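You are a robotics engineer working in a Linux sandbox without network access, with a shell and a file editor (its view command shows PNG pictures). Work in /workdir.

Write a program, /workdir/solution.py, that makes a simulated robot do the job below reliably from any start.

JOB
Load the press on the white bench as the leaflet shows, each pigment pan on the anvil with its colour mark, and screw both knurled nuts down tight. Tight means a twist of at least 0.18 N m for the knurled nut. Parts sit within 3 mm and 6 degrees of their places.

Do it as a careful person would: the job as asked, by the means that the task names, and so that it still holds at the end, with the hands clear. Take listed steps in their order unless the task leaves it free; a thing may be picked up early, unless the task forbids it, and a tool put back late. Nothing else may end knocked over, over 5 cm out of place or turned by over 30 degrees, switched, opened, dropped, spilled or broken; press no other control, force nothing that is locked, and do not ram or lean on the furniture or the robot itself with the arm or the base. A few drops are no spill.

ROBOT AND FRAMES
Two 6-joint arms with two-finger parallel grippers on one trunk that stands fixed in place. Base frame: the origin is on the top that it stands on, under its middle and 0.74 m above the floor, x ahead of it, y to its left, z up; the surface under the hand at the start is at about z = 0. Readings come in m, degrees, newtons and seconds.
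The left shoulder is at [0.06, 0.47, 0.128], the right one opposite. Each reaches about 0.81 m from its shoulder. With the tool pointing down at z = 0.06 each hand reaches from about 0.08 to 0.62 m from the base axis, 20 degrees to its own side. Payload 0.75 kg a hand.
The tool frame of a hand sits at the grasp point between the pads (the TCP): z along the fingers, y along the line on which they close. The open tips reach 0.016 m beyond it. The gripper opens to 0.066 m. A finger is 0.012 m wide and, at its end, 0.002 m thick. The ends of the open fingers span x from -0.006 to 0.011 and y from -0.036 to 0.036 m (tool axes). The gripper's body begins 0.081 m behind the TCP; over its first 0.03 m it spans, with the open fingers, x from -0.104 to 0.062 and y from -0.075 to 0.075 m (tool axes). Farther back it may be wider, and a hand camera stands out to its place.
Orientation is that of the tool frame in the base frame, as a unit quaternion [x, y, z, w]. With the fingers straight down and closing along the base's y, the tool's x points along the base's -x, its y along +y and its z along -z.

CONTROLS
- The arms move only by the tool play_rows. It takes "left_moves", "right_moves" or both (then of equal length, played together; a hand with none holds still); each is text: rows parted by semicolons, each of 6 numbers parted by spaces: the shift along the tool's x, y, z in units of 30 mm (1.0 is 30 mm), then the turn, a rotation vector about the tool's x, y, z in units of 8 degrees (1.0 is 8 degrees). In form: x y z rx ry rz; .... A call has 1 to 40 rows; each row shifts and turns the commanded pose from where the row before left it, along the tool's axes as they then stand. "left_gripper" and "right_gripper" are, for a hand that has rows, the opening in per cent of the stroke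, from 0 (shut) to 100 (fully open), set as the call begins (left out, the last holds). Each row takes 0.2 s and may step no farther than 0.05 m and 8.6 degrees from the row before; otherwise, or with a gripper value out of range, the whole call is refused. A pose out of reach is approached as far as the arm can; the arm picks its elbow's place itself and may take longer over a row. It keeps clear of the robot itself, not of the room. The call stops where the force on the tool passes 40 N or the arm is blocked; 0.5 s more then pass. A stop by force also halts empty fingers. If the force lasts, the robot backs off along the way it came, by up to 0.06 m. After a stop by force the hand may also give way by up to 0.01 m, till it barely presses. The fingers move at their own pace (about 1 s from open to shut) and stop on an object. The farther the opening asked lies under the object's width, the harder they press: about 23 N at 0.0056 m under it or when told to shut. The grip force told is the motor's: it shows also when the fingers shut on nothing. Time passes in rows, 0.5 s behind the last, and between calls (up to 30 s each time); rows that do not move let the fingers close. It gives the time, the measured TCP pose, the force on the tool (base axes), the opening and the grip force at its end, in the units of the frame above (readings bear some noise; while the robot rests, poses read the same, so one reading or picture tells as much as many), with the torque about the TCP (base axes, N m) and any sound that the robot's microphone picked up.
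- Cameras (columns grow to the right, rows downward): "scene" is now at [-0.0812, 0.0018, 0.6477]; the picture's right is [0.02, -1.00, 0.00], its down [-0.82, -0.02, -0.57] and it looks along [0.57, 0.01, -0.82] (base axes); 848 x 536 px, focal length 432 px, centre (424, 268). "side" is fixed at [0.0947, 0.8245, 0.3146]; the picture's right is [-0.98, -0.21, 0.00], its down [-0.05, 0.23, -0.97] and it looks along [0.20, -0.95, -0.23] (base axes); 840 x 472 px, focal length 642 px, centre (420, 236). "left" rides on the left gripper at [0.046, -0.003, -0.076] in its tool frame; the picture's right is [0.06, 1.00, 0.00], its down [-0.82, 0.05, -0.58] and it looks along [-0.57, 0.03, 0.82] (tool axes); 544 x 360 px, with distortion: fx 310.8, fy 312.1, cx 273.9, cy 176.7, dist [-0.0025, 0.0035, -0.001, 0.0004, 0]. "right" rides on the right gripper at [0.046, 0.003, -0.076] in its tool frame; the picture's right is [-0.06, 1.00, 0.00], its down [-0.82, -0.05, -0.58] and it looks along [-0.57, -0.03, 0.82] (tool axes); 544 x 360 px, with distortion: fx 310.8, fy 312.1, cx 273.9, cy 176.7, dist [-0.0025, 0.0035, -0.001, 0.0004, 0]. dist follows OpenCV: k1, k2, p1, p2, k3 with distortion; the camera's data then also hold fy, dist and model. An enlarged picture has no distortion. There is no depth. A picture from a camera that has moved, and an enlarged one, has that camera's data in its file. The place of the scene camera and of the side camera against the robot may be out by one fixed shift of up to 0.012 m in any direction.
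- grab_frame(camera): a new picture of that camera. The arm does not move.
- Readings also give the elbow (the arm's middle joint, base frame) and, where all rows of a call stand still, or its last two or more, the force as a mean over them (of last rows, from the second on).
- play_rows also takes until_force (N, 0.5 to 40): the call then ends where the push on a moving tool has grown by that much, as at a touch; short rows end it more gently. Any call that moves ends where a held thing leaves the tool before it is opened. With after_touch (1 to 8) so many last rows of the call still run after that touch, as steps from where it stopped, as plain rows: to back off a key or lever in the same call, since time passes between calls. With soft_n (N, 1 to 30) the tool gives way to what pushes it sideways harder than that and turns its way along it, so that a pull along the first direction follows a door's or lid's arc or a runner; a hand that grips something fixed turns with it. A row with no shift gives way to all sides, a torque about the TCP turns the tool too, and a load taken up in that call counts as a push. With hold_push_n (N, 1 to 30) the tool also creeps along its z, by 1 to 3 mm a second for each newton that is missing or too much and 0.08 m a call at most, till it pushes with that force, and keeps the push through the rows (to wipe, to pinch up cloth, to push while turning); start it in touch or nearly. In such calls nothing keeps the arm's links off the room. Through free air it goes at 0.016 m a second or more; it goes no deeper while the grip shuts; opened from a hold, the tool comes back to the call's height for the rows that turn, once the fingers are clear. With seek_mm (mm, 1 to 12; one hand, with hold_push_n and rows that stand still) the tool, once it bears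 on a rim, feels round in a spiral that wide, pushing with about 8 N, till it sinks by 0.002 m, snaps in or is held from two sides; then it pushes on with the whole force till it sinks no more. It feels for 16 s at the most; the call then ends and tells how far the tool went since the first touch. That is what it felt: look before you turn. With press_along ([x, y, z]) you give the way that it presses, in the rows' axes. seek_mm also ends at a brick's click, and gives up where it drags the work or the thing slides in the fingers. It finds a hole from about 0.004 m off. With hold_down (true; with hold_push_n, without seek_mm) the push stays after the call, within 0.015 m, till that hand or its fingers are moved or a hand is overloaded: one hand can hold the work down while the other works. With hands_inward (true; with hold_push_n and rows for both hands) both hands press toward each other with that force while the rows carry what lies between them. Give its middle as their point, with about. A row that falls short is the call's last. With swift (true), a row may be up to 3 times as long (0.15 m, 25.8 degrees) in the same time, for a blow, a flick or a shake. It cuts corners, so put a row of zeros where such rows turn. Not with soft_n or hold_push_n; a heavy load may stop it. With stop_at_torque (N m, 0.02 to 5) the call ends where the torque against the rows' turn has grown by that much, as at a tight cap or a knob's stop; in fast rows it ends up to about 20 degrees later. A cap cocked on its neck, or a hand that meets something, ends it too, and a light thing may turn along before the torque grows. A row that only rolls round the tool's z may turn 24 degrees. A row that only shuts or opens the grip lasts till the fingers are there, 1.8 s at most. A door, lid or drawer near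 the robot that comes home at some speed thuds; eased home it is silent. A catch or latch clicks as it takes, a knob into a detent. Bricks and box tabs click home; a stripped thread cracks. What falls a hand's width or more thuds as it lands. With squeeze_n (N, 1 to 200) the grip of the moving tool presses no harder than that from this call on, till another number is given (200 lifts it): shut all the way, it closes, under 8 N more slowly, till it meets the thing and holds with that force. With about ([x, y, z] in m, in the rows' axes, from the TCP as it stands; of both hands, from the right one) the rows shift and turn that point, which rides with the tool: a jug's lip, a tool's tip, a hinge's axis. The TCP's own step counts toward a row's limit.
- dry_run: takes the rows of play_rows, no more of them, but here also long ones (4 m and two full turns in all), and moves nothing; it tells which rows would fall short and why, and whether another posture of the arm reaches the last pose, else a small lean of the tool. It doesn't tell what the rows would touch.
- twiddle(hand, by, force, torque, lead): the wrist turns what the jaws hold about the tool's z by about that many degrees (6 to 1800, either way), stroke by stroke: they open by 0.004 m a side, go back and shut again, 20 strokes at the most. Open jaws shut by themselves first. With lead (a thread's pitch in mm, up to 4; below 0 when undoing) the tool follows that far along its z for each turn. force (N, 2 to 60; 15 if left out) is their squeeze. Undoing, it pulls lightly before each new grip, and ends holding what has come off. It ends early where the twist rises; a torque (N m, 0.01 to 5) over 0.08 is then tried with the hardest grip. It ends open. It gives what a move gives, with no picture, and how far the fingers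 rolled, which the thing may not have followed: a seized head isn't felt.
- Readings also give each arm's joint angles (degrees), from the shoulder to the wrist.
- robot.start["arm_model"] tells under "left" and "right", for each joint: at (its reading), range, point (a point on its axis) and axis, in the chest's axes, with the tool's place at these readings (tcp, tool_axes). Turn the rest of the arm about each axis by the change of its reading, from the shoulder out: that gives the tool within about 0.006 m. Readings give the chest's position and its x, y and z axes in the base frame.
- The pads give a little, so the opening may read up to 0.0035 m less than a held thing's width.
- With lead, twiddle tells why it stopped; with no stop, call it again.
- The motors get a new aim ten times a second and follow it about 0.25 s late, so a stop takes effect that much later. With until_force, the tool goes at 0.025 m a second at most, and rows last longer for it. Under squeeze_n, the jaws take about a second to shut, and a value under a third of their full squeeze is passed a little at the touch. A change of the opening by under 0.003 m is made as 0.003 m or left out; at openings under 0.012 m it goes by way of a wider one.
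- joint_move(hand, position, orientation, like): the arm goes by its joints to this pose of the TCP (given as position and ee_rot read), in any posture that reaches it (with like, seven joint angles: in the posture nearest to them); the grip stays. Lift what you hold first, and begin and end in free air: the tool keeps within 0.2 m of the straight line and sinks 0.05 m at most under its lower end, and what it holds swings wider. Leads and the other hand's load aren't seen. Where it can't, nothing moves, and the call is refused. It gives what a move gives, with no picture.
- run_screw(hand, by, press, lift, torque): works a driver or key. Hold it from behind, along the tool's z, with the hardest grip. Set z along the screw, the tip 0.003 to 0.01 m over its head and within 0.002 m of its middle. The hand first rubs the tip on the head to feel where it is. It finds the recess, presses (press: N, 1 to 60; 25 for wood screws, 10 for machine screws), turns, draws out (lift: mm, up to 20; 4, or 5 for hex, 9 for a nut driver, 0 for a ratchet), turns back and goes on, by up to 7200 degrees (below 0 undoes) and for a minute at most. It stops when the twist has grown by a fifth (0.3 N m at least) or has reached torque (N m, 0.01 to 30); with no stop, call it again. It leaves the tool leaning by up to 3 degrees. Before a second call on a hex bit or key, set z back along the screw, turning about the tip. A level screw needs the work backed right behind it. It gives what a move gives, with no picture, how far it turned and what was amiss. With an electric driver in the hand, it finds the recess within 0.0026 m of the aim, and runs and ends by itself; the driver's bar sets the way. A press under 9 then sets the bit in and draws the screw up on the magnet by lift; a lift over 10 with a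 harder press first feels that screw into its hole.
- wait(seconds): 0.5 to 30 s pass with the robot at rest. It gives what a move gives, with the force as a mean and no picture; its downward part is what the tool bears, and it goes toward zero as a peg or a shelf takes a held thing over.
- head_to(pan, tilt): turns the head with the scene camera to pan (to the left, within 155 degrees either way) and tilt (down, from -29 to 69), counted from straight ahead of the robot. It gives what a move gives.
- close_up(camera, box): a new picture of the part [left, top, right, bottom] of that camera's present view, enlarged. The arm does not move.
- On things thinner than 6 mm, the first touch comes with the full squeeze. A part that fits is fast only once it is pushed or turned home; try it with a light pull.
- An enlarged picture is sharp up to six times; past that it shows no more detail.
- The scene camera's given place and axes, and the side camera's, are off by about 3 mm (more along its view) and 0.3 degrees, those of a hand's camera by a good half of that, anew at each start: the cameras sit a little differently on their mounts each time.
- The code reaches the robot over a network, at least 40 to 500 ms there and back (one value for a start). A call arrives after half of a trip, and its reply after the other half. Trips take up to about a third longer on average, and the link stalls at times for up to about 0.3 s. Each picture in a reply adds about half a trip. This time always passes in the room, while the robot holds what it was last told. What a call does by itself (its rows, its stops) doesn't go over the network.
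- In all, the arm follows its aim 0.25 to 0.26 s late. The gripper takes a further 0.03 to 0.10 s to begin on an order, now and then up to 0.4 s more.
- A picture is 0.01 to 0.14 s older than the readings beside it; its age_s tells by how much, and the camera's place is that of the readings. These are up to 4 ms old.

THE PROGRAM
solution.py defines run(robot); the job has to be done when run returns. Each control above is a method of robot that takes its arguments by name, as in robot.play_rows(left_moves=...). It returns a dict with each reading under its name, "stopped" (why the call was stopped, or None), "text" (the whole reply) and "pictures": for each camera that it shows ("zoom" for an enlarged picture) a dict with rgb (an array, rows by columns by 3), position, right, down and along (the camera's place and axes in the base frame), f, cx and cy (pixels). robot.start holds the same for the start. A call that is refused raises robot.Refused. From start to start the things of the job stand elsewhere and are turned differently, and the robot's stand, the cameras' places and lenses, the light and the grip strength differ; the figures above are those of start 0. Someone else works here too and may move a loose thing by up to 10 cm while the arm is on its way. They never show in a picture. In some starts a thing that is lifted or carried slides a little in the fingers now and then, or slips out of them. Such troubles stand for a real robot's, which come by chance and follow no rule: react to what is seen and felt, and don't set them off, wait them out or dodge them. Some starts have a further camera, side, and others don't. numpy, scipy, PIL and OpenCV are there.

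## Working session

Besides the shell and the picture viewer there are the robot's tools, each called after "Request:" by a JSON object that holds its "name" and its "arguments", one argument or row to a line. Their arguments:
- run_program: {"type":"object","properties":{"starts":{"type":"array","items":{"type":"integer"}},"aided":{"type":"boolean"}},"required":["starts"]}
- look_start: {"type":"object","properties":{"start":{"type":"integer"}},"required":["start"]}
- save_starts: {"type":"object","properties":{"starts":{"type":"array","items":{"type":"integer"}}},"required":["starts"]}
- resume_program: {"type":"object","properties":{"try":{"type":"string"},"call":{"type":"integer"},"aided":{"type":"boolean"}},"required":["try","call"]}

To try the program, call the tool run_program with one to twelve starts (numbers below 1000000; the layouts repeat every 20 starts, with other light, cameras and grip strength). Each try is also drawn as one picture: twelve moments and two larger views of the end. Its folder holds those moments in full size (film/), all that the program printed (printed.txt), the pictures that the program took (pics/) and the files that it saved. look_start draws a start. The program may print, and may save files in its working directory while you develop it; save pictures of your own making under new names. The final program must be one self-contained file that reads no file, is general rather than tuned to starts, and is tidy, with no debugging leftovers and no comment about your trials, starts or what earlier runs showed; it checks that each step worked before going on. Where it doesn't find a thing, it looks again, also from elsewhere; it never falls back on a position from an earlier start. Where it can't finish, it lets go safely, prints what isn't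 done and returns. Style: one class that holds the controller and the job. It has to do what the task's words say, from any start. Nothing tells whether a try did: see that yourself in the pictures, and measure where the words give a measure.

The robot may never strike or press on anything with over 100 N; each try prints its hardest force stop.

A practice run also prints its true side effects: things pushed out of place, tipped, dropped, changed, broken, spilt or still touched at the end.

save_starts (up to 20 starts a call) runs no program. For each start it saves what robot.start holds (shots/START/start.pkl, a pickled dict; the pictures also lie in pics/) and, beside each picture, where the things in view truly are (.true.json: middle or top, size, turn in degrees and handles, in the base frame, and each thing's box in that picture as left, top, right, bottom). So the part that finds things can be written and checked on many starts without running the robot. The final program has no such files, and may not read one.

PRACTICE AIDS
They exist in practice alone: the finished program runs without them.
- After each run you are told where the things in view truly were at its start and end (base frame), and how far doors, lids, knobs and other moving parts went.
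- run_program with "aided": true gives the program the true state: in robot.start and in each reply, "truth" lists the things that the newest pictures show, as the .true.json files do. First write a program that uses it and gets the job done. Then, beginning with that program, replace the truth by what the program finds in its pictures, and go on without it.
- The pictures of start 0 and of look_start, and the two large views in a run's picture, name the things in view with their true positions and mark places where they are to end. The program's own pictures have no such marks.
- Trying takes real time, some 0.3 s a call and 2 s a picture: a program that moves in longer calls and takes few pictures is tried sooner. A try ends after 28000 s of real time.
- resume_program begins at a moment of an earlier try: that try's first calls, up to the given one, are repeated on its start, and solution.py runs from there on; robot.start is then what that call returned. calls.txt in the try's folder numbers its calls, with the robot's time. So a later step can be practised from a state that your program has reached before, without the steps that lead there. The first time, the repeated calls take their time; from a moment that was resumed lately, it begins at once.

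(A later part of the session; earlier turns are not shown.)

```bash
cd /workdir; cat dev/p5_class.py | sed -n 520,1030p
```

```text
            for kind in filter(self.lacking, PARTS):
                found = [each for camera, view in pictures for each in self.sightings(camera, view, kind)]
                for each in sorted(found, key=lambda s: -s.score):
                    if self.lacking(kind) and not self.is_known(kind, each):
                        self.adopt(kind, each)
            if not any(self.lacking(kind) for kind in PARTS):
                return
        for kind in filter(self.lacking, ("press", needed)):
            if kind == "pan" or all(thing.kind != kind for thing in self.things):
                raise Setback(f"a {PARTS[kind].name} is not to be found")

    def lacking(self, kind):
        wanted = 1 if kind == "press" else sum(step[0] == kind for step in self.steps)
        return kind in PARTS and wanted > sum(thing.kind == kind for thing in self.things)

    def new_thing(self, kind, pose, parent, covariance):
        return self.new_frame(pose, parent, covariance, kind=kind, body=self.shapes[kind], part=PARTS[kind],
                              origin=None, grounded=False, stray=False)

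    def adopt(self, kind, sighting):
        self.lost.pop(kind, None)
        thing = self.new_thing(kind, sighting.pose, None, spread(10, 10, 8, 3) if sighting.fallen else spread(10, 0.2, 0.1, 3))
        thing.hue, thing.stray, thing.grounded = hue_of(sighting.colour), self.surveys > 1, self.surveys == 1
        self.things.append(thing)
        if kind == "press":
            self.adopt_press(thing, sighting)
            return
        self.sees(sighting.camera, sighting.view, thing)
        self.loosen(thing, spread(0.5, 1.2, 0.4, 0))
        if thing.stray:
            ray = thing.pose[:3, 3] - self.where(sighting.camera)[:3, 3]
            ray = np.r_[ray / norm(ray), 0, 0, 0]
            self.loosen(thing, np.outer(ray, ray) * 9 ** 2 + spread(0, 0, 4, 0))

    def inspect(self, thing):
        """Finds out from close by how a part lies that has fallen or been moved."""
        arm = self.overlook(thing.pose)
        self.look(arm, thing)
        self.look_closely(arm, thing)
        thing.grounded = (tilt_of(thing.pose) < (8 if thing.body.round else 2.5) and thing.pose[2, 3] < 18
                          and not self.is_over(self.press, thing.kind, thing.pose))

    def level_out(self, arm, thing):
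        """A round stray that stands upright must be on the bench, in a tray, or on one of its stands."""
        around = ring(0, 0, thing.part.width / 2 + 12, 12)[:, :3]
        levels = (0.0,) if self.bareness(apply(thing.pose, around)) > 0.6 else (0.0, TRAY_FLOOR, thing.part.foot)
        level = min(levels, key=lambda z: abs(z - thing.pose[2, 3]))
        if abs(level - thing.pose[2, 3]) < 4:
            self.attach(thing, None, standing(*thing.pose[:2, 3], level, yaw_of(thing.pose)), spread(2, 0.6, 0.3, 1))
            self.look_closely(arm, thing)

    def adopt_press(self, press, sighting):
        """Reads the colour marks at first sight; later the press is known not to have turned round."""
        self.press, view = press, sighting.view
        if self.heading is not None and abs(wrapped(yaw_of(press.pose) - self.heading)) > np.pi / 2:
            press.pose = press.pose @ standing(yaw=np.pi)
        self.sees(sighting.camera, view, press)
        if self.heading is None:
            white = np.percentile(view.rgb.reshape(-1, 3), 85, axis=0)
            pose = inv(self.where(sighting.camera)) @ press.pose
            for x in ANVILS:
                points = [(x + dx, MARK_Y + dy, BASE_TOP) for dx in range(-10, 11, 4) for dy in (-2, 0, 2)]
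                self.marks[x] = hue_of(colour_at(view, pose, points)[0] / white)

    def forget(self, thing):
        self.things = [other for other in self.things if other is not thing]
        if thing is self.press:
            self.press, self.heading = None, yaw_of(thing.pose)

    # ------------------------------------------------------------ planning

    def clearance(self, tool, opening, ignored):
        points = apply(tool, hand_points(round(opening)))
        lowest, best = points[:, 2].min(), 40.0
        if points[hand_points(round(opening))[:, 2] < -20, 2].min() < 12:
            return 0.0
        for body, pose in [(t.body, self.where(t)) for t in self.things if t is not ignored] + [(TRUNK, np.eye(4))]:
            solids = [s for s in body.solids if s.high + pose[2, 3] > lowest + 0.5]
            if solids and norm(pose[:2, 3] - tool[:2, 3]) < body.radius + 190:
                near = points[points[:, 2] < pose[2, 3] + body.height + best]
                best = distance_to(apply(inv(pose), near), solids).min(initial=best)
        return best

    def awkwardness(self, arm, tool, thing):
        """What speaks against holding a thing with the tool there."""
        read = self.as_read(arm, tool)
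        bend, pitch, roll = posture(arm.links, read)
        _, high_pitch, high_roll = posture(arm.links, within_reach(arm.links, raised(read, 150 - read[2, 3]), EASY_BEND))
        if (bend < LEAST_BEND + 3 or bend > 155 or pitch < 20 or max(pitch, high_pitch) > 122
                or max(abs(roll), abs(high_roll), abs(np.degrees(swivel(arm.links, tool)))) > 163):
            return np.inf
        opening = thing.part.width + SPARE_OPENING
        gap = min(self.clearance(self.comfortable(arm, raised(tool, h)) if h else tool, opening, thing)
                  for h in ((0, 35, 70) if bend < 50 else (0,)))
        return (max(0, 56 - bend) / 14) ** 2 + (abs(roll) / 220) ** 2 + (8 / gap) ** 2 if gap > 1.5 else np.inf

    def stance(self, arm, thing, place, grip):
        """The best of the poses in which the thing can be held at a place, as its cost and the thing's pose."""
        turns = np.arange(0, 2 * np.pi, np.pi / (12 if thing.body.round else 1))
        poses = [place @ standing(yaw=turn) for turn in turns]
        return min(((self.awkwardness(arm, pose @ grip, thing), pose) for pose in poses), key=lambda item: item[0])

    def carry_plan(self, thing, source, target):
        """The best way for one hand to take a thing from one place to another."""
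        best = Record(cost=np.inf)
        height, depth, leans = thing.part.grip + (thing.kind == "pan" and thing.parent is not None), 0, LEANS
        if tilt_of(source) > LYING:
            height, depth, leans = 0.58 * thing.body.height, 4, STEEP_LEANS
        for lean, arm in product(leans, self.arms):
            cost, grip = (lean / 14) ** 2 + 0.2 * (lean < 0), holding(height, lean) @ standing(z=depth)
            if cost < best.cost:
                cost += self.stance(arm, thing, target, grip)[0]
            if cost < best.cost:
                more, pose = self.stance(arm, thing, source, grip)
                if cost + more < best.cost:
                    best = Record(cost=cost + more, arm=arm, grip=grip, turn=yaw_of(inv(source) @ pose))
        return best

    def bareness(self, points):
        """The share of these points at which the bench's own top shows."""
        view = self.bench.view
        white = np.percentile(view.rgb.reshape(-1, 3), 75, axis=0)
        rgb = lookup(view.rgb, project(view, apply(inv(self.bench.eye), points))[None])[0] / white
        return np.mean((rgb.min(1) > 0.4) & (rgb.max(1) < 1.22 * rgb.min(1)))

    def resting_places(self, thing):
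        """Free places on the bench where one hand can leave a thing for the other, the roomiest first."""
        half = (thing.body.radius + 12, thing.part.width / 2 + 20)
        outline_ = np.array([(x, y, 0) for x in np.linspace(-half[0], half[0], 15)
                             for y in np.linspace(-half[1], half[1], 5)])
        found = []
        for x in range(130, 300, 20):
            for y in range(-100, 101, 25):
                for yaw in (0,) if thing.body.round else np.radians((0, 45, 90, 135)):
                    place = standing(x, y, 0, yaw)
                    points = apply(place, outline_)
                    room = min(distance_to(apply(inv(self.where(t)), points + (0, 0, 12)), t.body.solids).min()
                               for t in self.things if t is not thing)
                    room = min(room, norm(points, axis=1).min() - 65)
                    if room > 10 and self.bareness(points) == 1:
                        found.append((min(room, 50) - 0.15 * (x + abs(y)), place))
        return [place for _, place in sorted(found, key=lambda item: -item[0])[:4]]

    def plan(self, thing, slot):
        """The next carry of a thing: to its place on the press, or to where the other hand takes it over."""
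        source, target = self.where(thing), self.slot_pose(slot, thing.part.release)
        best = self.carry_plan(thing, source, target) if tilt_of(source) <= LYING else Record(cost=np.inf)
        best.rest = None
        lowest = best.cost - 3.5
        for place in self.resting_places(thing) if lowest > 0.8 else ():
            first = self.carry_plan(thing, source, place)
            if first.cost < lowest:
                second = self.carry_plan(thing, place, target)
                if first.cost + second.cost < lowest:
                    best, best.rest, lowest = first, place, first.cost + second.cost - 0.3
        if best.cost == np.inf:
            raise Lost(thing, "lies where no hand can take it to its place")
        return best

    def slot_pose(self, slot, height):
        return self.press.pose @ standing(slot, 0, height)

    # ------------------------------------------------------------ handling

    def pick(self, arm, thing, grip, turn):
        thing.pose = thing.pose @ standing(yaw=turn)
        opening = thing.part.width + SPARE_OPENING
        top = apply(self.where(thing), thing.body.edges[:, :3])[:, 2].max()
        above = top - (self.where(thing) @ grip @ standing(TIP_MIDDLE, 0, TIP_Z))[2, 3] + 7
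        self.travel(arm, self.where(thing) @ grip @ standing(z=-43 - above), opening)
        self.loosen(thing, spread(2, 0.3, 0.1, 1))
        self.look(arm, thing)
        self.settle(arm, raised(self.where(thing) @ grip, 12 if thing.kind == "plunger" else above), 1.5, 2.0)
        self.look_closely(arm, thing)
        if thing.stray and thing.grounded and thing.body.round:
            self.level_out(arm, thing)
        if thing.grounded:
            thing.origin = standing(*thing.pose[:3, 3], yaw_of(thing.pose))
        self.settle(arm, self.where(thing) @ grip, 1.1, 0.6 if thing.kind in ("pan", "tile") else 1.1)
        self.set_grip(arm, 0)
        if not thing.part.width - 4.5 < arm.opening < thing.part.width + 2.5:
            self.set_grip(arm, max(opening, arm.opening + 6))
            raise Lost(thing)
        pose = inv(arm.pose) @ self.where(thing)
        pose[1, 3] = 0
        self.attach(thing, arm, pose, spread(0.6, 0.6, 1.0, 1.5))
        arm.held, thing.tries, thing.grounded, thing.stray = thing, 0, False, False
        self.rise(arm, 35)
        self.check_hold(arm)

    def let_go(self, arm):
        thing, arm.held = arm.held, None
        self.attach(thing, None, self.where(thing), spread(1.5, 1.5, 2, 2))
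        self.set_grip(arm, thing.part.width + SPARE_OPENING)

    def hold_at(self, arm, place):
        """The tool's pose that puts the held thing at a place."""
        return place @ inv(arm.held.pose)

    def put_down(self, arm, place):
        thing = arm.held
        _, place = self.stance(arm, thing, place, inv(thing.pose))
        self.travel(arm, raised(self.hold_at(arm, place), 45))
        self.measure_held(arm)
        self.look_around(arm, self.hand_view(arm), thing)
        self.settle(arm, raised(self.hold_at(arm, place), 12), 2, 2)
        self.lower(arm, raised(self.hold_at(arm, place), -10), 2.5)
        self.let_go(arm)
        self.attach(thing, None, standing(*thing.pose[:2, 3], place[2, 3], yaw_of(thing.pose)), spread(3, 0.4, 0.2, 2))
        thing.grounded = True
        self.rise(arm, 45)
        self.look(arm, thing)

    def put_back(self, arm):
        places = self.resting_places(arm.held) if arm.held.origin is None else [arm.held.origin]
        if not places:
            raise Setback(f"there is no room for the {arm.held.part.name}")
        self.put_down(arm, places[0])

    def sight(self, arm, place):
        """Measures the press on the way to a slot, from where the held thing leaves it in view."""
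        thing = arm.held
        if not thing.body.round:
            near = np.sign(apply(inv(self.press.pose @ place), arm.links.shoulder)[1])
            aside = near * (thing.part.width / 2 + 14)
            far = self.hold_at(arm, self.press.pose @ place @ standing(0, -aside, POST_TOP + 7))
            other = -aside if norm(self.comfortable(arm, far) - far) < 6 else 1.4 * aside
            stops = [(0, 55 * near, POST_TOP + 24), (0, other, POST_TOP + 7), (0, aside, POST_TOP + 7)]
        elif thing.kind == "nut":
            stops = [(*inv(place)[:2, 3], POST_TOP + 30), (17, 0, POST_TOP + 10)]
        else:
            stops = [(0, 0, POST_TOP + 26), (0, 0, thing.part.entry + 32)]
        for stop in stops:
            goal = self.hold_at(arm, self.press.pose @ place @ standing(*stop))
            if stop is stops[0]:
                self.travel(arm, vantage(goal))
                self.measure_held(arm)
            else:
                self.settle(arm, self.comfortable(arm, goal), 3, 2.5)
            self.look(arm, self.press)
        if thing.kind == "nut":
            post = apply(self.press.pose @ place, corners(22, 60, POST_TOP))
            self.sees(arm.camera, self.hand_view(arm, post), self.press)

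    def insert(self, arm, place):
        """Lowers the held thing into its slot; each new try aims a little differently."""
        thing = arm.held
        along, across = OFFSETS[self.insertions % len(OFFSETS)]
        self.insertions, thing.tries = self.insertions + 1, thing.tries + 1
        place = place @ standing(along, across, 0, 0 if thing.body.round else -0.009 * across)

        def goal(height):
            return self.hold_at(arm, self.press.pose @ raised(place, height))

        entry, yaw = thing.part.entry, 2.0 if thing.body.round else 0.25
        self.settle(arm, goal(entry + 4), 1.0, 1.2, 2 * yaw)
        if not self.measure_held(arm):
            raise Setback(f"the {thing.part.name} cannot be made out in the fingers")
        if thing.body.round:
            self.look(arm, self.press)
        self.settle(arm, goal(entry + 2.5), thing.part.slack, 1.2, yaw)
        if not thing.body.round:
            before, left = thing.pose, self.lower(arm, goal(entry - 4.5), 2.5)
            if left > 2.5 or not self.measure_held(arm) or tilt_of(inv(before) @ thing.pose) > 1.5:
                raise Setback(f"the {thing.part.name} has not found both posts")
            self.slide_down(arm, place)
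        elif self.lower(arm, goal(thing.part.release), 2.5) > 3.2:
            raise Setback(f"the {thing.part.name} does not go down")

    def slide_down(self, arm, place):
        """Takes a long part down the posts; if it rests on the threads' ends or a plunger, it is lifted and shifted."""
        seat, bias, height = arm.held.part.seat, arm.bias, None
        free = max(seat, THREAD_END - 11)
        for shift in SHIFTS:
            foot = self.hold_at(arm, self.press.pose @ place @ standing(*shift))
            if height is not None:
                arm.bias = bias
                self.move(arm, [raised(foot, height + (9 if height > THREAD_END - 2.5 else 2))] * 2)
            height = free + self.lower(arm, raised(foot, free), 3, 9)
            if height < free + 2.2:
                self.lower(arm, raised(foot, seat), 3.5, 12, 0)
                return
        raise Setback(f"the {arm.held.part.name} does not go down")

    def is_seated(self, arm, thing, slot):
        """Looks at a part that has left the fingers over its slot."""
        seat = standing(slot, 0, thing.part.seat, yaw_of(inv(self.press.pose) @ self.where(thing)))
        self.loosen(self.press, spread(0.5, 0.01, 0.01, 0.3))
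        for shift, tilt in ((1.5, 3), (4, 6)):
            self.attach(thing, self.press, seat, spread(shift, shift, tilt, 1))
            self.rise(arm, 25)
            self.look(arm, self.press)
            if self.sees(arm.camera, self.close_view(arm, thing), thing):
                offset = thing.pose[:3, 3] - seat[:3, 3]
                high = not thing.body.round and offset[2] + POSTS[1] * abs(thing.pose[2, 0]) > 2.6
                return (norm(offset[:2]) < thing.part.leeway and abs(offset[2]) < 4.5 and not high
                        and tilt_of(thing.pose) < (12 if thing.kind == "tile" else 5))
        raise Lost(thing)

    def absorb(self, thing, slot):
        """A seated part counts as a piece of the press from now on."""
        self.forget(thing)
        if thing.kind == "nut":
            self.nut_heights[slot] = thing.part.seat
        elif thing.kind != "tile":
            self.shapes["press"] = self.press.body = joined(self.press.body, thing.body, slot, thing.part.seat)

    # ------------------------------------------------------------ screwing

    def stroke_plan(self, nut):
        """The hand, its grip and the headings for a stroke on a nut that is long and comfortable."""
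        best, centre = Record(cost=np.inf), self.where(nut)[:3, 3]
        for lean, half, arm in product((0, 8, 16, 24), (140, 110, 80, 60, 45, 30), self.arms):
            yaws = bearing(arm.links, centre) + np.radians(np.linspace(half, -half, int(half / 3.6) + 2))
            cost, grip = (lean / 12) ** 2 + 130 / half, holding(5.5, lean)
            if cost < best.cost:
                cost += max(self.awkwardness(arm, standing(*centre, yaw) @ grip, nut)
                            for yaw in np.linspace(yaws[0], yaws[-1], 7))
            if cost < best.cost:
                best = Record(cost=cost, arm=arm, grip=grip, yaws=yaws)
        if best.cost == np.inf:
            raise Setback("no hand can turn the nut")
        return best

    def on_nut(self, nut, plan, yaw):
        return standing(*self.where(nut)[:2, 3], self.press.pose[2, 3] + NUT_SEAT, yaw) @ plan.grip

    def sweep(self, arm, poses, **options):
        """Takes the hand through poses, leading each joint on its own way; tells whether it got through."""
        aims = [self.aim(arm, pose) for pose in poses]
        ways = np.clip(np.diff([joint_angles(arm.links, aim) for aim in aims], axis=0) / 0.12 - (0, 1, 0, 0), -1, 1)
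        commands = [led(arm.links, aim, way) for aim, way in zip(aims, np.vstack([ways[0], ways]))]
        return self.play(arm, commands + commands[-1:], **options)

    def stroke(self, nut, plan, drag, firm):
        """Turns the nut once, freely or in small firm steps, and swings back; tells whether the nut resisted."""
        arm, first, span = plan.arm, plan.yaws[0], plan.yaws[0] - plan.yaws[-1]
        room = 2 * np.pi * (self.nut_heights[nut.slot] - NUT_FREE) / PITCH
        yaws = first - np.radians(np.arange(0, 61, 3)) if firm else plan.yaws[plan.yaws > first - room]
        poses = [shifted(self.on_nut(nut, plan, yaw), (0, 0, -1.5) - drag * (first - yaw) / span) for yaw in yaws]
        self.settle(arm, self.on_nut(nut, plan, first), 1.3, 1.5, tries=5)
        self.set_grip(arm, 0)
        if abs(arm.opening - nut.part.width) > 5:
            self.set_grip(arm, nut.part.width + SPARE_OPENING)
            raise Setback("the fingers miss the nut")
        if firm:
            for step in zip(poses, poses[1:]):
                if not self.sweep(arm, step) or arm.twist > TIGHT:
                    break
            resisted = arm.twist > TIGHT
        else:
            resisted = not self.sweep(arm, poses, stop_at_torque=0.2) or arm.twist > 0.2
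        went = swivel(arm.links, poses[0]) - swivel(arm.links, arm.pose)
        self.nut_heights[nut.slot] -= PITCH * went / (2 * np.pi)
        way_back = [self.on_nut(nut, plan, yaw) for yaw in np.linspace(first - went, first, int(abs(went) / 0.125) + 2)]
        self.move(arm, [arm.pose] * 4 + [raised(pose, 10) for pose in [arm.pose] + way_back], nut.part.width + SPARE_OPENING)
        return resisted

    def find_nut(self, arm, nut):
        """Measures the nut, with which the hand may have drawn the press a little aside."""
        nut.pose[2, 3] = self.nut_height(nut.slot)
        view = self.close_view(arm, nut)
        for shift in (1.2, 4):
            self.loosen(self.press, spread(shift, 0.02, 0.01, 0.5 * shift))
            if self.sees(arm.camera, view, nut):
                return self.where(nut)[:3, 3]
        raise Lost(self.press)

    def nut_height(self, slot):
        return max(NUT_SEAT, self.nut_heights[slot])

    def tighten(self, slot):
        """Screws a nut down till it resists a firm stroke; tells whether it is then seen on the bar."""
        nut = self.new_thing("nut", standing(slot, 0, self.nut_height(slot)), self.press, spread(0.3, 0.7, 0.5, 1))
        nut.slot = slot
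        plan = self.stroke_plan(nut)
        arm, drag, resisted = plan.arm, np.zeros(3), False
        self.park_others(arm)
        self.travel(arm, vantage(raised(self.on_nut(nut, plan, plan.yaws.mean()), 45)), nut.part.width + SPARE_OPENING)
        self.look(arm, self.press)
        self.travel(arm, raised(self.on_nut(nut, plan, plan.yaws[0]), 10))
        home = place = self.find_nut(arm, nut)
        for _ in range(int(20 * np.pi / np.ptp(plan.yaws)) + 8):
            firm = resisted or self.nut_heights[slot] < NUT_FREE + 0.1
            resisted = self.stroke(nut, plan, drag, firm)
            before, place = place, self.find_nut(arm, nut)
            if firm and resisted:
                return self.is_down(arm, nut)
            if not resisted:
                drag = np.clip(drag + 0.6 * (place - before) + 0.15 * (place - home), -6, 6) * (1, 1, 0)
        raise Setback("the nut turns without getting tight")

    def is_down(self, arm, nut):
        """Whether a nut that resists has reached the bar, by the count of its turns and by its look."""
        counted = self.nut_heights[nut.slot] < NUT_FREE + 0.3
        self.travel(arm, vantage(raised(arm.pose, 30)))
        self.look(arm, self.press)
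        self.loosen(nut, spread(0.1, 3, 0.1, 1))
        if not self.sees(arm.camera, self.close_view(arm, nut), nut):
            return counted
        down = nut.pose[2, 3] < NUT_SEAT + (5.5 if counted else 2.5)
        if down:
            self.nut_heights[nut.slot] = NUT_SEAT
        return down

    # ------------------------------------------------------------ the leaflet

    def choose(self, kind):
        loose = [thing for thing in self.things if thing.kind == kind]
        if kind != "pan":
            return min(loose, key=lambda thing: norm(self.where(thing)[:2, 3] - self.press.pose[:2, 3]))
        marks = [self.marks[slot] for each, slot in self.steps if each == kind]
        return min(permutations(loose), key=lambda pans: sum(wrapped(pan.hue - mark) ** 2
                                                             for pan, mark in zip(pans, marks)))[0]

    def place(self, arm, slot):
        """Brings the held part to its slot; tells whether it is then seen in its seat."""
        thing = arm.held
        cost, pose = self.stance(arm, thing, self.slot_pose(slot, thing.part.release), inv(thing.pose))
        if cost == np.inf or thing.tries >= 4:
            self.put_back(arm)
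            return False
        place = standing(slot, 0, 0, yaw_of(inv(self.press.pose) @ pose))
        try:
            self.sight(arm, place)
            self.insert(arm, place)
            self.let_go(arm)
        except Lost as loss:
            if loss.thing is not thing or norm((inv(self.press.pose) @ thing.pose)[:2, 3] - (slot, 0)) > 10:
                raise
        if not self.is_seated(arm, thing, slot):
            return False
        self.absorb(thing, slot)
        return True

    def advance(self, kind, slot):
        """Takes a part to its place, or as far as one hand can; tells whether the step is done."""
        if self.lacking("press") or self.lacking(kind):
            self.survey(kind)
        if kind == "tighten":
            return self.tighten(slot)
        arm = next((arm for arm in self.arms if arm.held), None)
        if arm is None:
            thing = self.choose(kind)
            if thing.stray:
                self.inspect(thing)
            plan = self.plan(thing, slot)
            arm = plan.arm
            self.park_others(arm)
            self.pick(arm, thing, plan.grip, plan.turn)
            if plan.rest is not None:
                self.put_down(arm, plan.rest)
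                return False
        return self.place(arm, slot)

    def retreat(self, setback):
        """Lifts the hands clear, and allows for what they may have shifted."""
        for arm in self.arms:
            if not arm.parked:
                self.rise(arm, 30)
        if isinstance(setback, Lost):
            self.forget(setback.thing)
            if setback.thing.kind != "press":
                self.lost[setback.thing.kind] = self.where(setback.thing)
        elif self.press:
            self.loosen(self.press, spread(2, 0.02, 0.02, 1))

    def install(self, kind, slot):
        self.insertions, reason = 0, "it did not come right"
        for _ in range(12):
            try:
                if self.advance(kind, slot):
                    return
            except Setback as setback:
                reason = str(setback)
                self.retreat(setback)
        raise Setback(reason)

    def prepare(self):
        for arm in self.arms:
            self.park(arm)
            self.find_fingers(arm)

    def withdraw(self):
        """Puts back what is still held and takes the hands away."""
        for arm in self.arms:
            for _ in range(3):
                try:
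                    if arm.held:
                        self.put_back(arm)
                    self.park(arm)
                except Setback as setback:
                    self.retreat(setback)

    def work(self):
        try:
            self.prepare()
            while self.steps:
                self.install(*self.steps[0])
                self.steps.pop(0)
            print("The press is loaded and both nuts are tight.")
        except Setback as setback:
            left = [PARTS[kind].name if kind in PARTS else "tightening" for kind, _ in self.steps]
            print(f"Not finished ({setback}). Still to do:", ", ".join(left))
        self.withdraw()
```

```bash
cd /workdir; cat dev/p3_vision.py; cat dev/p9_run.py
```

```text
# ---------------------------------------------------------------- pictures

GAMMA = 2.2
PLAY = np.array([0.9, 0.9, 0.005, 0.12])


def make_view(picture):
    """A picture with its lens, its stated pose and the channels, linear in light, in which edges are sought."""
    rgb = np.asarray(picture["rgb"], np.float32)
    light = 255 * (rgb / 255) ** GAMMA
    r, g, b = cv2.split(light)
    tint = norm(rgb - rgb.mean(2, keepdims=True), axis=2) * 1.5
    channels = cv2.merge([(r + g + b) / 3, (r - b) / 2, (2 * g - r - b) / 3.5, tint])
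    level = 255 * (cv2.GaussianBlur(channels[..., 0], (0, 0), 1.5) / 255) ** (1 / GAMMA) + 2
    gain = cv2.merge([8 / np.sqrt(level) / (GAMMA * (level / 255) ** (GAMMA - 1))] * 3 + [8 / np.sqrt(level)])
    axes = np.array([picture["right"], picture["down"], picture["along"]], float).T
    return Record(rgb=rgb, channels=cv2.GaussianBlur(channels, (0, 0), 0.7), gain=gain, size=np.array(rgb.shape[1::-1]),
                  pose=rigid(Rotation.from_matrix(axes).as_matrix(), np.array(picture["position"]) * 1000),
                  focal=np.array([picture["f"], picture.get("fy", picture["f"])], float),
                  centre=np.array([picture["cx"], picture["cy"]]) - 0.5,
                  lens=np.array(picture.get("dist", np.zeros(5)), float), free=np.ones(rgb.shape[:2], np.uint8))


def project(view, points):
    """Pixels of points in the camera's frame."""
    flat = np.clip(points[..., :2] / np.maximum(points[..., 2:], 1.0), -4, 4)
    x, y = flat[..., :1], flat[..., 1:]
    k1, k2, p1, p2, k3 = view.lens
    r = np.minimum(x * x + y * y, 1.5)
    flat = flat * (1 + r * (k1 + r * (k2 + r * k3))) + np.concatenate(
        [2 * p1 * x * y + p2 * (r + 2 * x * x), p1 * (r + 2 * y * y) + 2 * p2 * x * y], -1)
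    return flat * view.focal + view.centre


def lookup(image, pixels):
    """Interpolated values of an image at a table of pixels."""
    pixels = np.asarray(pixels, np.float32)
    return cv2.remap(image, pixels[..., 0], pixels[..., 1], cv2.INTER_LINEAR, borderMode=cv2.BORDER_REPLICATE)


def in_sight(view, pixels):
    inside = (pixels > 2).all(-1) & (pixels < view.size - 3).all(-1)
    cells = np.clip(np.round(pixels), 0, view.size - 1).astype(int)
    return inside & (view.free[cells[..., 1], cells[..., 0]] > 0)


def mask_fingers(view, tool, opening):
    """Marks the pixels that the fingers cover; tool is their frame as the camera sees it."""
    for side in (-1, 1):
        for hull in FINGER_HULLS:
            pixels = project(view, apply(tool, on_finger(hull, side, opening)))
            cv2.fillConvexPoly(view.free, cv2.convexHull(np.round(pixels).astype(np.int32)), 0)
    rim = int(view.focal[0] * 0.006) + 2
    view.free = cv2.erode(view.free, cv2.getStructuringElement(cv2.MORPH_ELLIPSE, (2 * rim + 1, 2 * rim + 1)))


def shown(body, edges, pose, covers):
    """The edge samples that neither the shape itself nor its covers hide from the camera."""
    keep = ~hidden(edges[:, :3], inv(pose)[:3, 3], body.solids, -0.2)
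    for other, other_pose in covers:
        back = inv(other_pose)
        keep &= ~hidden(apply(back @ pose, edges[:, :3]), back[:3, 3], other.solids, 0.6)
    return edges[keep]


def traced(view, body, pose, covers=()):
    """The edge samples of a shape that should show, with their pixels and outward normals."""
    edges = shown(body, edges_seen_from(body, inv(pose)[:3, 3]), pose, covers)
    points = apply(pose, edges[:, :3])
    pixels = project(view, points)
    keep = (points[:, 2] > 15) & in_sight(view, pixels)
    edges, points, pixels = edges[keep], points[keep], pixels[keep]
    tangent = project(view, points + 0.05 * edges[:, 3:6] @ pose[:3, :3].T) - pixels
    outward = project(view, points + 0.05 * edges[:, 6:9] @ pose[:3, :3].T) - pixels
    normals = np.c_[-tangent[:, 1], tangent[:, 0]] / (norm(tangent, axis=1, keepdims=True) + 1e-9)
    normals *= np.where((normals * outward).sum(1, keepdims=True) < 0, -1, 1)
    return Record(points=edges[:, :3], pixels=pixels, normals=normals, kinds=edges[:, 9].astype(int),
                  weights=edges[:, 10], pieces=edges[:, 12], depth=float(np.median(points[:, 2])) if len(points) else 1.0)


def contrast(change, kind):
    """Strength of an edge of the given kind from the channels' change in the outward direction."""
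    if kind == ANY:
        return norm(change[..., :3], axis=-1)
    return np.maximum({BRIGHT: -change[..., 0], DARK: change[..., 0], TINT: -change[..., 3]}[kind], 0)


def edge_candidates(view, trace, reach):
    """Offsets and strengths of the four best edges along each sample's normal."""
    offsets = np.arange(-reach - 1, reach + 1.01, 0.5)
    across = trace.normals[:, ::-1] * (-1, 1)
    ray = trace.pixels[:, None] + offsets[:, None] * trace.normals[:, None]
    profile = sum(lookup(view.channels, ray + k * across[:, None]) for k in (-1.5, 0, 1.5)) / 3
    change, offsets = profile[:, 2:] - profile[:, :-2], offsets[1:-1]
    strength, weighted = np.zeros((2,) + change.shape[:2])
    gain = lookup(view.gain, ray[:, 1:-1])
    for kind in set(trace.kinds):
        rows = trace.kinds == kind
        strength[rows], weighted[rows] = contrast(change[rows], kind), contrast(change[rows] * gain[rows], kind)
    before, middle, after = strength[:, :-2], strength[:, 1:-1], strength[:, 2:]
    peak = (middle >= before) & (middle > after) & in_sight(view, ray[:, 2:-2])
    place = offsets[1:-1] + 0.25 * (before - after) / np.minimum(before - 2 * middle + after, -1e-6)
    middle = np.where(peak, weighted[:, 1:-1], 0)
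    best = np.argsort(-middle, axis=1)[:, :4]
    return np.take_along_axis(place, best, 1), np.take_along_axis(middle, best, 1)


def refine(view, body, start, prior, covariance, covers=(), blur=1.5):
    """Fits a shape to the edges, held loosely to the prior pose.

    Further unknowns let all edges lie a bit outward, and each loose piece shift, turn and swell by its play.
    """
    pieces = np.arange(body.edges[:, 12].max()) + 1
    pose, width, extras = start, None, np.zeros(1 + len(PLAY) * len(pieces))
    stiffness = np.diag(np.r_[np.zeros(7), np.tile(PLAY, len(pieces)) ** -2])
    stiffness[:6, :6] = inv(covariance)
    for _ in range(12):
        trace = traced(view, body, pose, covers)
        seen = trace.weights.sum()
        if seen < 10:
            return Record(pose=pose, information=np.zeros((6, 6)), score=0.0, seen=seen, surprise=0.0)
        scale = view.focal[0] / trace.depth
        finest = np.hypot(0.8, body.rough * scale)
        last = width is not None and width <= 1.02 * finest
        width = max(finest, blur * scale if width is None else width * 0.62)
        points = apply(pose, trace.points)
        pull = trace.normals * view.focal / points[:, 2:]
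        pull = np.c_[pull, -(pull * points[:, :2]).sum(1) / points[:, 2]] @ pose[:3, :3]
        pull = np.c_[pull, np.cross(trace.points, pull), np.full(len(pull), scale)]
        jacobian = np.hstack([pull] + [pull[:, (0, 1, 5, 6)] * (trace.pieces == k)[:, None] for k in pieces])
        trace.pixels += trace.normals * (jacobian[:, 6:] @ extras)[:, None]
        offsets, strengths = edge_candidates(view, trace, np.ceil(2.5 * width + 1))
        presence = strengths ** 2 / (strengths ** 2 + 2.7 ** 2)
        noise = np.hypot(0.2, 0.04 * scale) * np.sqrt(max(1.0, seen / 16)) * max(1.0, width / 2.5)
        stiffness[6, 6] = np.hypot(0.3 / scale, 0.04) ** -2
        step, away = np.zeros(len(stiffness)), np.r_[step_of(inv(prior) @ pose), extras]
        for _ in range(4):
            misses = offsets - (jacobian @ step)[:, None]
            votes = presence * np.sqrt(strengths / (strengths + 12)) * np.exp(-0.5 * (misses / width) ** 2)
            votes *= (trace.weights * np.sqrt(votes.max(1)) / (votes.sum(1) + 0.03))[:, None]
            normal = jacobian.T @ (jacobian * votes.sum(1)[:, None]) / noise ** 2
            step += np.linalg.solve(normal + stiffness,
                                    jacobian.T @ (votes * misses).sum(1) / noise ** 2 - stiffness @ (away + step))
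        pose, extras = pose @ nudge(step[:6]), extras + step[6:]
        if last:
            break
    information = normal[:6, :6] - normal[:6, 6:] @ np.linalg.solve((normal + stiffness)[6:, 6:], normal[6:, :6])
    support = presence * (strengths / (strengths + 12)) ** 0.15 * np.exp(-0.5 * (misses / width) ** 2)
    away = np.r_[step_of(inv(prior) @ pose), 0, extras[1:]]
    return Record(pose=pose, information=information, score=trace.weights @ support.max(1) / seen, seen=seen,
                  surprise=away @ stiffness @ away)


def voter(view, plane, cell, half, rim):
    """A function that gives the support of edge samples for each shift, in cells, along a plane."""
    steps = np.arange(-half - rim, half + rim + 1) * cell
    grid = np.stack(np.meshgrid(steps, steps, [0.0]), -1)[:, :, 0]
    blur = 0.5 * cell * view.focal[0] / max(norm(plane[:3, 3]), 60)
    smooth, gains = cv2.GaussianBlur(view.channels, (0, 0), blur), 1 / cv2.GaussianBlur(1 / view.gain, (0, 0), 2 * blur)

    @cache
    def slopes(level):
        points = apply(plane, grid + (0, 0, level))
        pixels = project(view, points)
        flat, visible = lookup(smooth, pixels), in_sight(view, pixels) & (points[..., 2] > 15)
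        gain = lookup(gains, pixels) * visible[..., None]
        return [cv2.Sobel(flat, -1, *axis, scale=0.125) * gain for axis in ((1, 0), (0, 1))]

    @cache
    def support(level, kind, sector):
        (gx, gy), a, b = slopes(level), cos(sector * np.pi / 12), sin(sector * np.pi / 12)
        strength = np.maximum(contrast(a * gx + b * gy, kind) - 0.7 * contrast(a * gy - b * gx, ANY), 0)
        return strength / (strength + 6)

    def vote(points, outward, kinds, weights):
        votes = np.zeros((2 * half + 1, 2 * half + 1), np.float32)
        cells = np.clip(np.round(points[:, :2] / cell).astype(int) + rim, 0, 2 * rim)
        sectors = np.round(np.arctan2(outward[:, 1], outward[:, 0]) * 12 / np.pi).astype(int)
        for (x, y), sector, (level, kind, weight) in zip(cells, sectors, np.c_[points[:, 2], kinds, weights].tolist()):
            layer = support(round(level), int(kind), sector % (12 if kind == ANY else 24))
            votes += weight * layer[y:y + len(votes), x:x + len(votes)]
        return cv2.GaussianBlur(votes, (0, 0), 0.7) - 0.6 * cv2.GaussianBlur(votes, (0, 0), 4)

    return vote


def peaks_of(votes, count):
    peaks = np.argwhere((votes >= cv2.dilate(votes, np.ones((7, 7)))) & (votes > 0))
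    return peaks[np.argsort(-votes[tuple(peaks.T)])[:count]]


def search(view, body, pose, radius, turns, count, covers=()):
    """The best supported poses of a shape that is slid and turned in its own plane, with their support."""
    cell = (1.0 if body.round else 1.6) * (1.0 if radius < 60 else 1.4)
    half = int(radius / cell) + 1
    vote = voter(view, pose, cell, half, int(body.radius / cell) + 2)
    edges = shown(body, level_edges(body, inv(pose)[:3, 3]), pose, covers)
    edges = edges[::max(1, len(edges) // 110)]
    best, best_turn = np.zeros((2, 2 * half + 1, 2 * half + 1), np.float32)
    for turn in turns:
        spin = standing(yaw=turn)
        votes = vote(apply(spin, edges[:, :3]), apply(spin, edges[:, 6:9]), edges[:, 9], edges[:, 10])
        best_turn[votes > best] = turn
        best = np.maximum(best, votes)
    return [(best[y, x], pose @ standing((x - half) * cell, (y - half) * cell, 0, best_turn[y, x]))
            for y, x in peaks_of(best, count)]


def rummage(view, body, poses, radius, count):
    """The best supported places of a shape that is slid across the picture from any of these poses on one ray."""
    cell, origin = 1.0 if body.round else 1.6, np.mean([pose[:3, 3] for pose in poses], 0)
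    half, found = int(radius / cell) + 1, []
    vote = voter(view, rigid(None, origin), cell, half, int(1.5 * np.hypot(body.radius, body.height) / cell))
    for pose in poses:
        trace = traced(view, body, pose)
        points = np.pad((trace.pixels - project(view, origin)) * origin[2] / view.focal, ((0, 0), (0, 1)))
        votes = vote(points, trace.normals, trace.kinds, trace.weights / np.sqrt(trace.weights.sum() + 1))
        found += [(votes[y, x], shifted(pose, np.r_[x - half, y - half, 0] * cell * pose[2, 3] / origin[2]))
                  for y, x in peaks_of(votes, count)]
    return sorted(found, key=lambda item: -item[0])


def fit(view, body, pose, covariance, covers=()):
    """Pose of a shape in the camera's frame, given a guess and its covariance."""
    sigma = np.sqrt(np.diag(covariance))
    starts = []
    if not body.solids:
        starts = [pose @ standing(*np.multiply(way, sigma[:3])) for way in product((-1, 1), repeat=3)]
    elif sigma[:2].max() > 0.8:
        turns = (0,) if body.round or sigma[5] < 0.01 else np.linspace(-2, 2, 7) * sigma[5]
        for rise in (0,) if sigma[2] < 2.0 else (-1.5, 0, 1.5):
            starts += search(view, body, pose @ standing(z=rise * sigma[2]), 3.5 * sigma[:2].max() + 2, turns, 2, covers)
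        starts = [start for _, start in sorted(starts, key=lambda item: -item[0])[:4]]
        if body.round and pose[2, 3] > 50 and pose[:3, 2] @ pose[:3, 3] > -0.6 * norm(pose[:3, 3]):
            starts += [start for _, start in rummage(view, body, [pose], 3.5 * sigma[:3].max() + 2, 2)]
    fits = [refine(view, body, start, pose, covariance, covers, 1.0 if body.round else 1.5) for start in [pose] + starts]
    best = max(fits, key=lambda f: f.score * f.seen ** 0.5 * np.exp(-f.surprise / 120))
    again = refine(view, body, best.pose, pose, covariance, covers, 0.5)
    return again if again.score > 0.97 * best.score else best


def attitudes(body, heading):
    """The ways in which a part may lie after a fall."""
    if body.round:
        slants = [(0, 0)] + [(yaw, tilt) for tilt, step in ((25, 60), (83, 20)) for yaw in range(0, 360, step)]
    else:
        slants = product(np.degrees(heading) + np.arange(-40, 41, 2.5), (0, 12, -12, 24, -24))
    return [standing(yaw=np.radians(yaw)) @ rigid(turned([0, np.radians(tilt), 0])) for yaw, tilt in slants]


def doubt(view, body, pose):
    """Covariance of what blur, glare and the coarse shape add to a fitted pose."""
    distance = norm(pose[:3, 3]) + 1
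    blur = 0.3 * distance / view.focal[0] + 0.02
    share = blur / min(body.radius, 40)
    ray = np.r_[pose[:3, 3] @ pose[:3, :3], 0, 0, 0]
    return spread(0.6 * blur, 0.6 * blur, (200 if body.round else 50) * share, 30 * share) + np.outer(ray, ray) * (1.6 * share) ** 2


def colour_at(view, pose, points):
    """Median colour of some points of a shape, and how much their brightness varies."""
    rgb = lookup(view.rgb, project(view, apply(pose, points))[None])[0]
    low, middle, high = np.percentile(rgb.sum(1), (10, 50, 90))
    return np.median(rgb, 0), (high - low) / (middle + 30)


def hue_of(colour):
    r, g, b = colour
    return np.arctan2(np.sqrt(3) * (g - b), 2 * r - g - b)


def shades(colour, mottle):
    """The descriptions that suit a colour, which is given as a share of the bench's white."""
    strong, plain = colour.max() > 1.45 * colour.min() + 0.04, mottle < 0.33
    suits = {"tinted": strong and plain, "brass": strong and not plain and colour[2] < 0.5 * colour[1],
             "light": not strong and plain and colour.mean() > 0.3, "dark": not strong and colour.mean() < 0.36}
    return [name for name in suits if suits[name]]


def run(robot):
    PressLoader(robot).work()
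```

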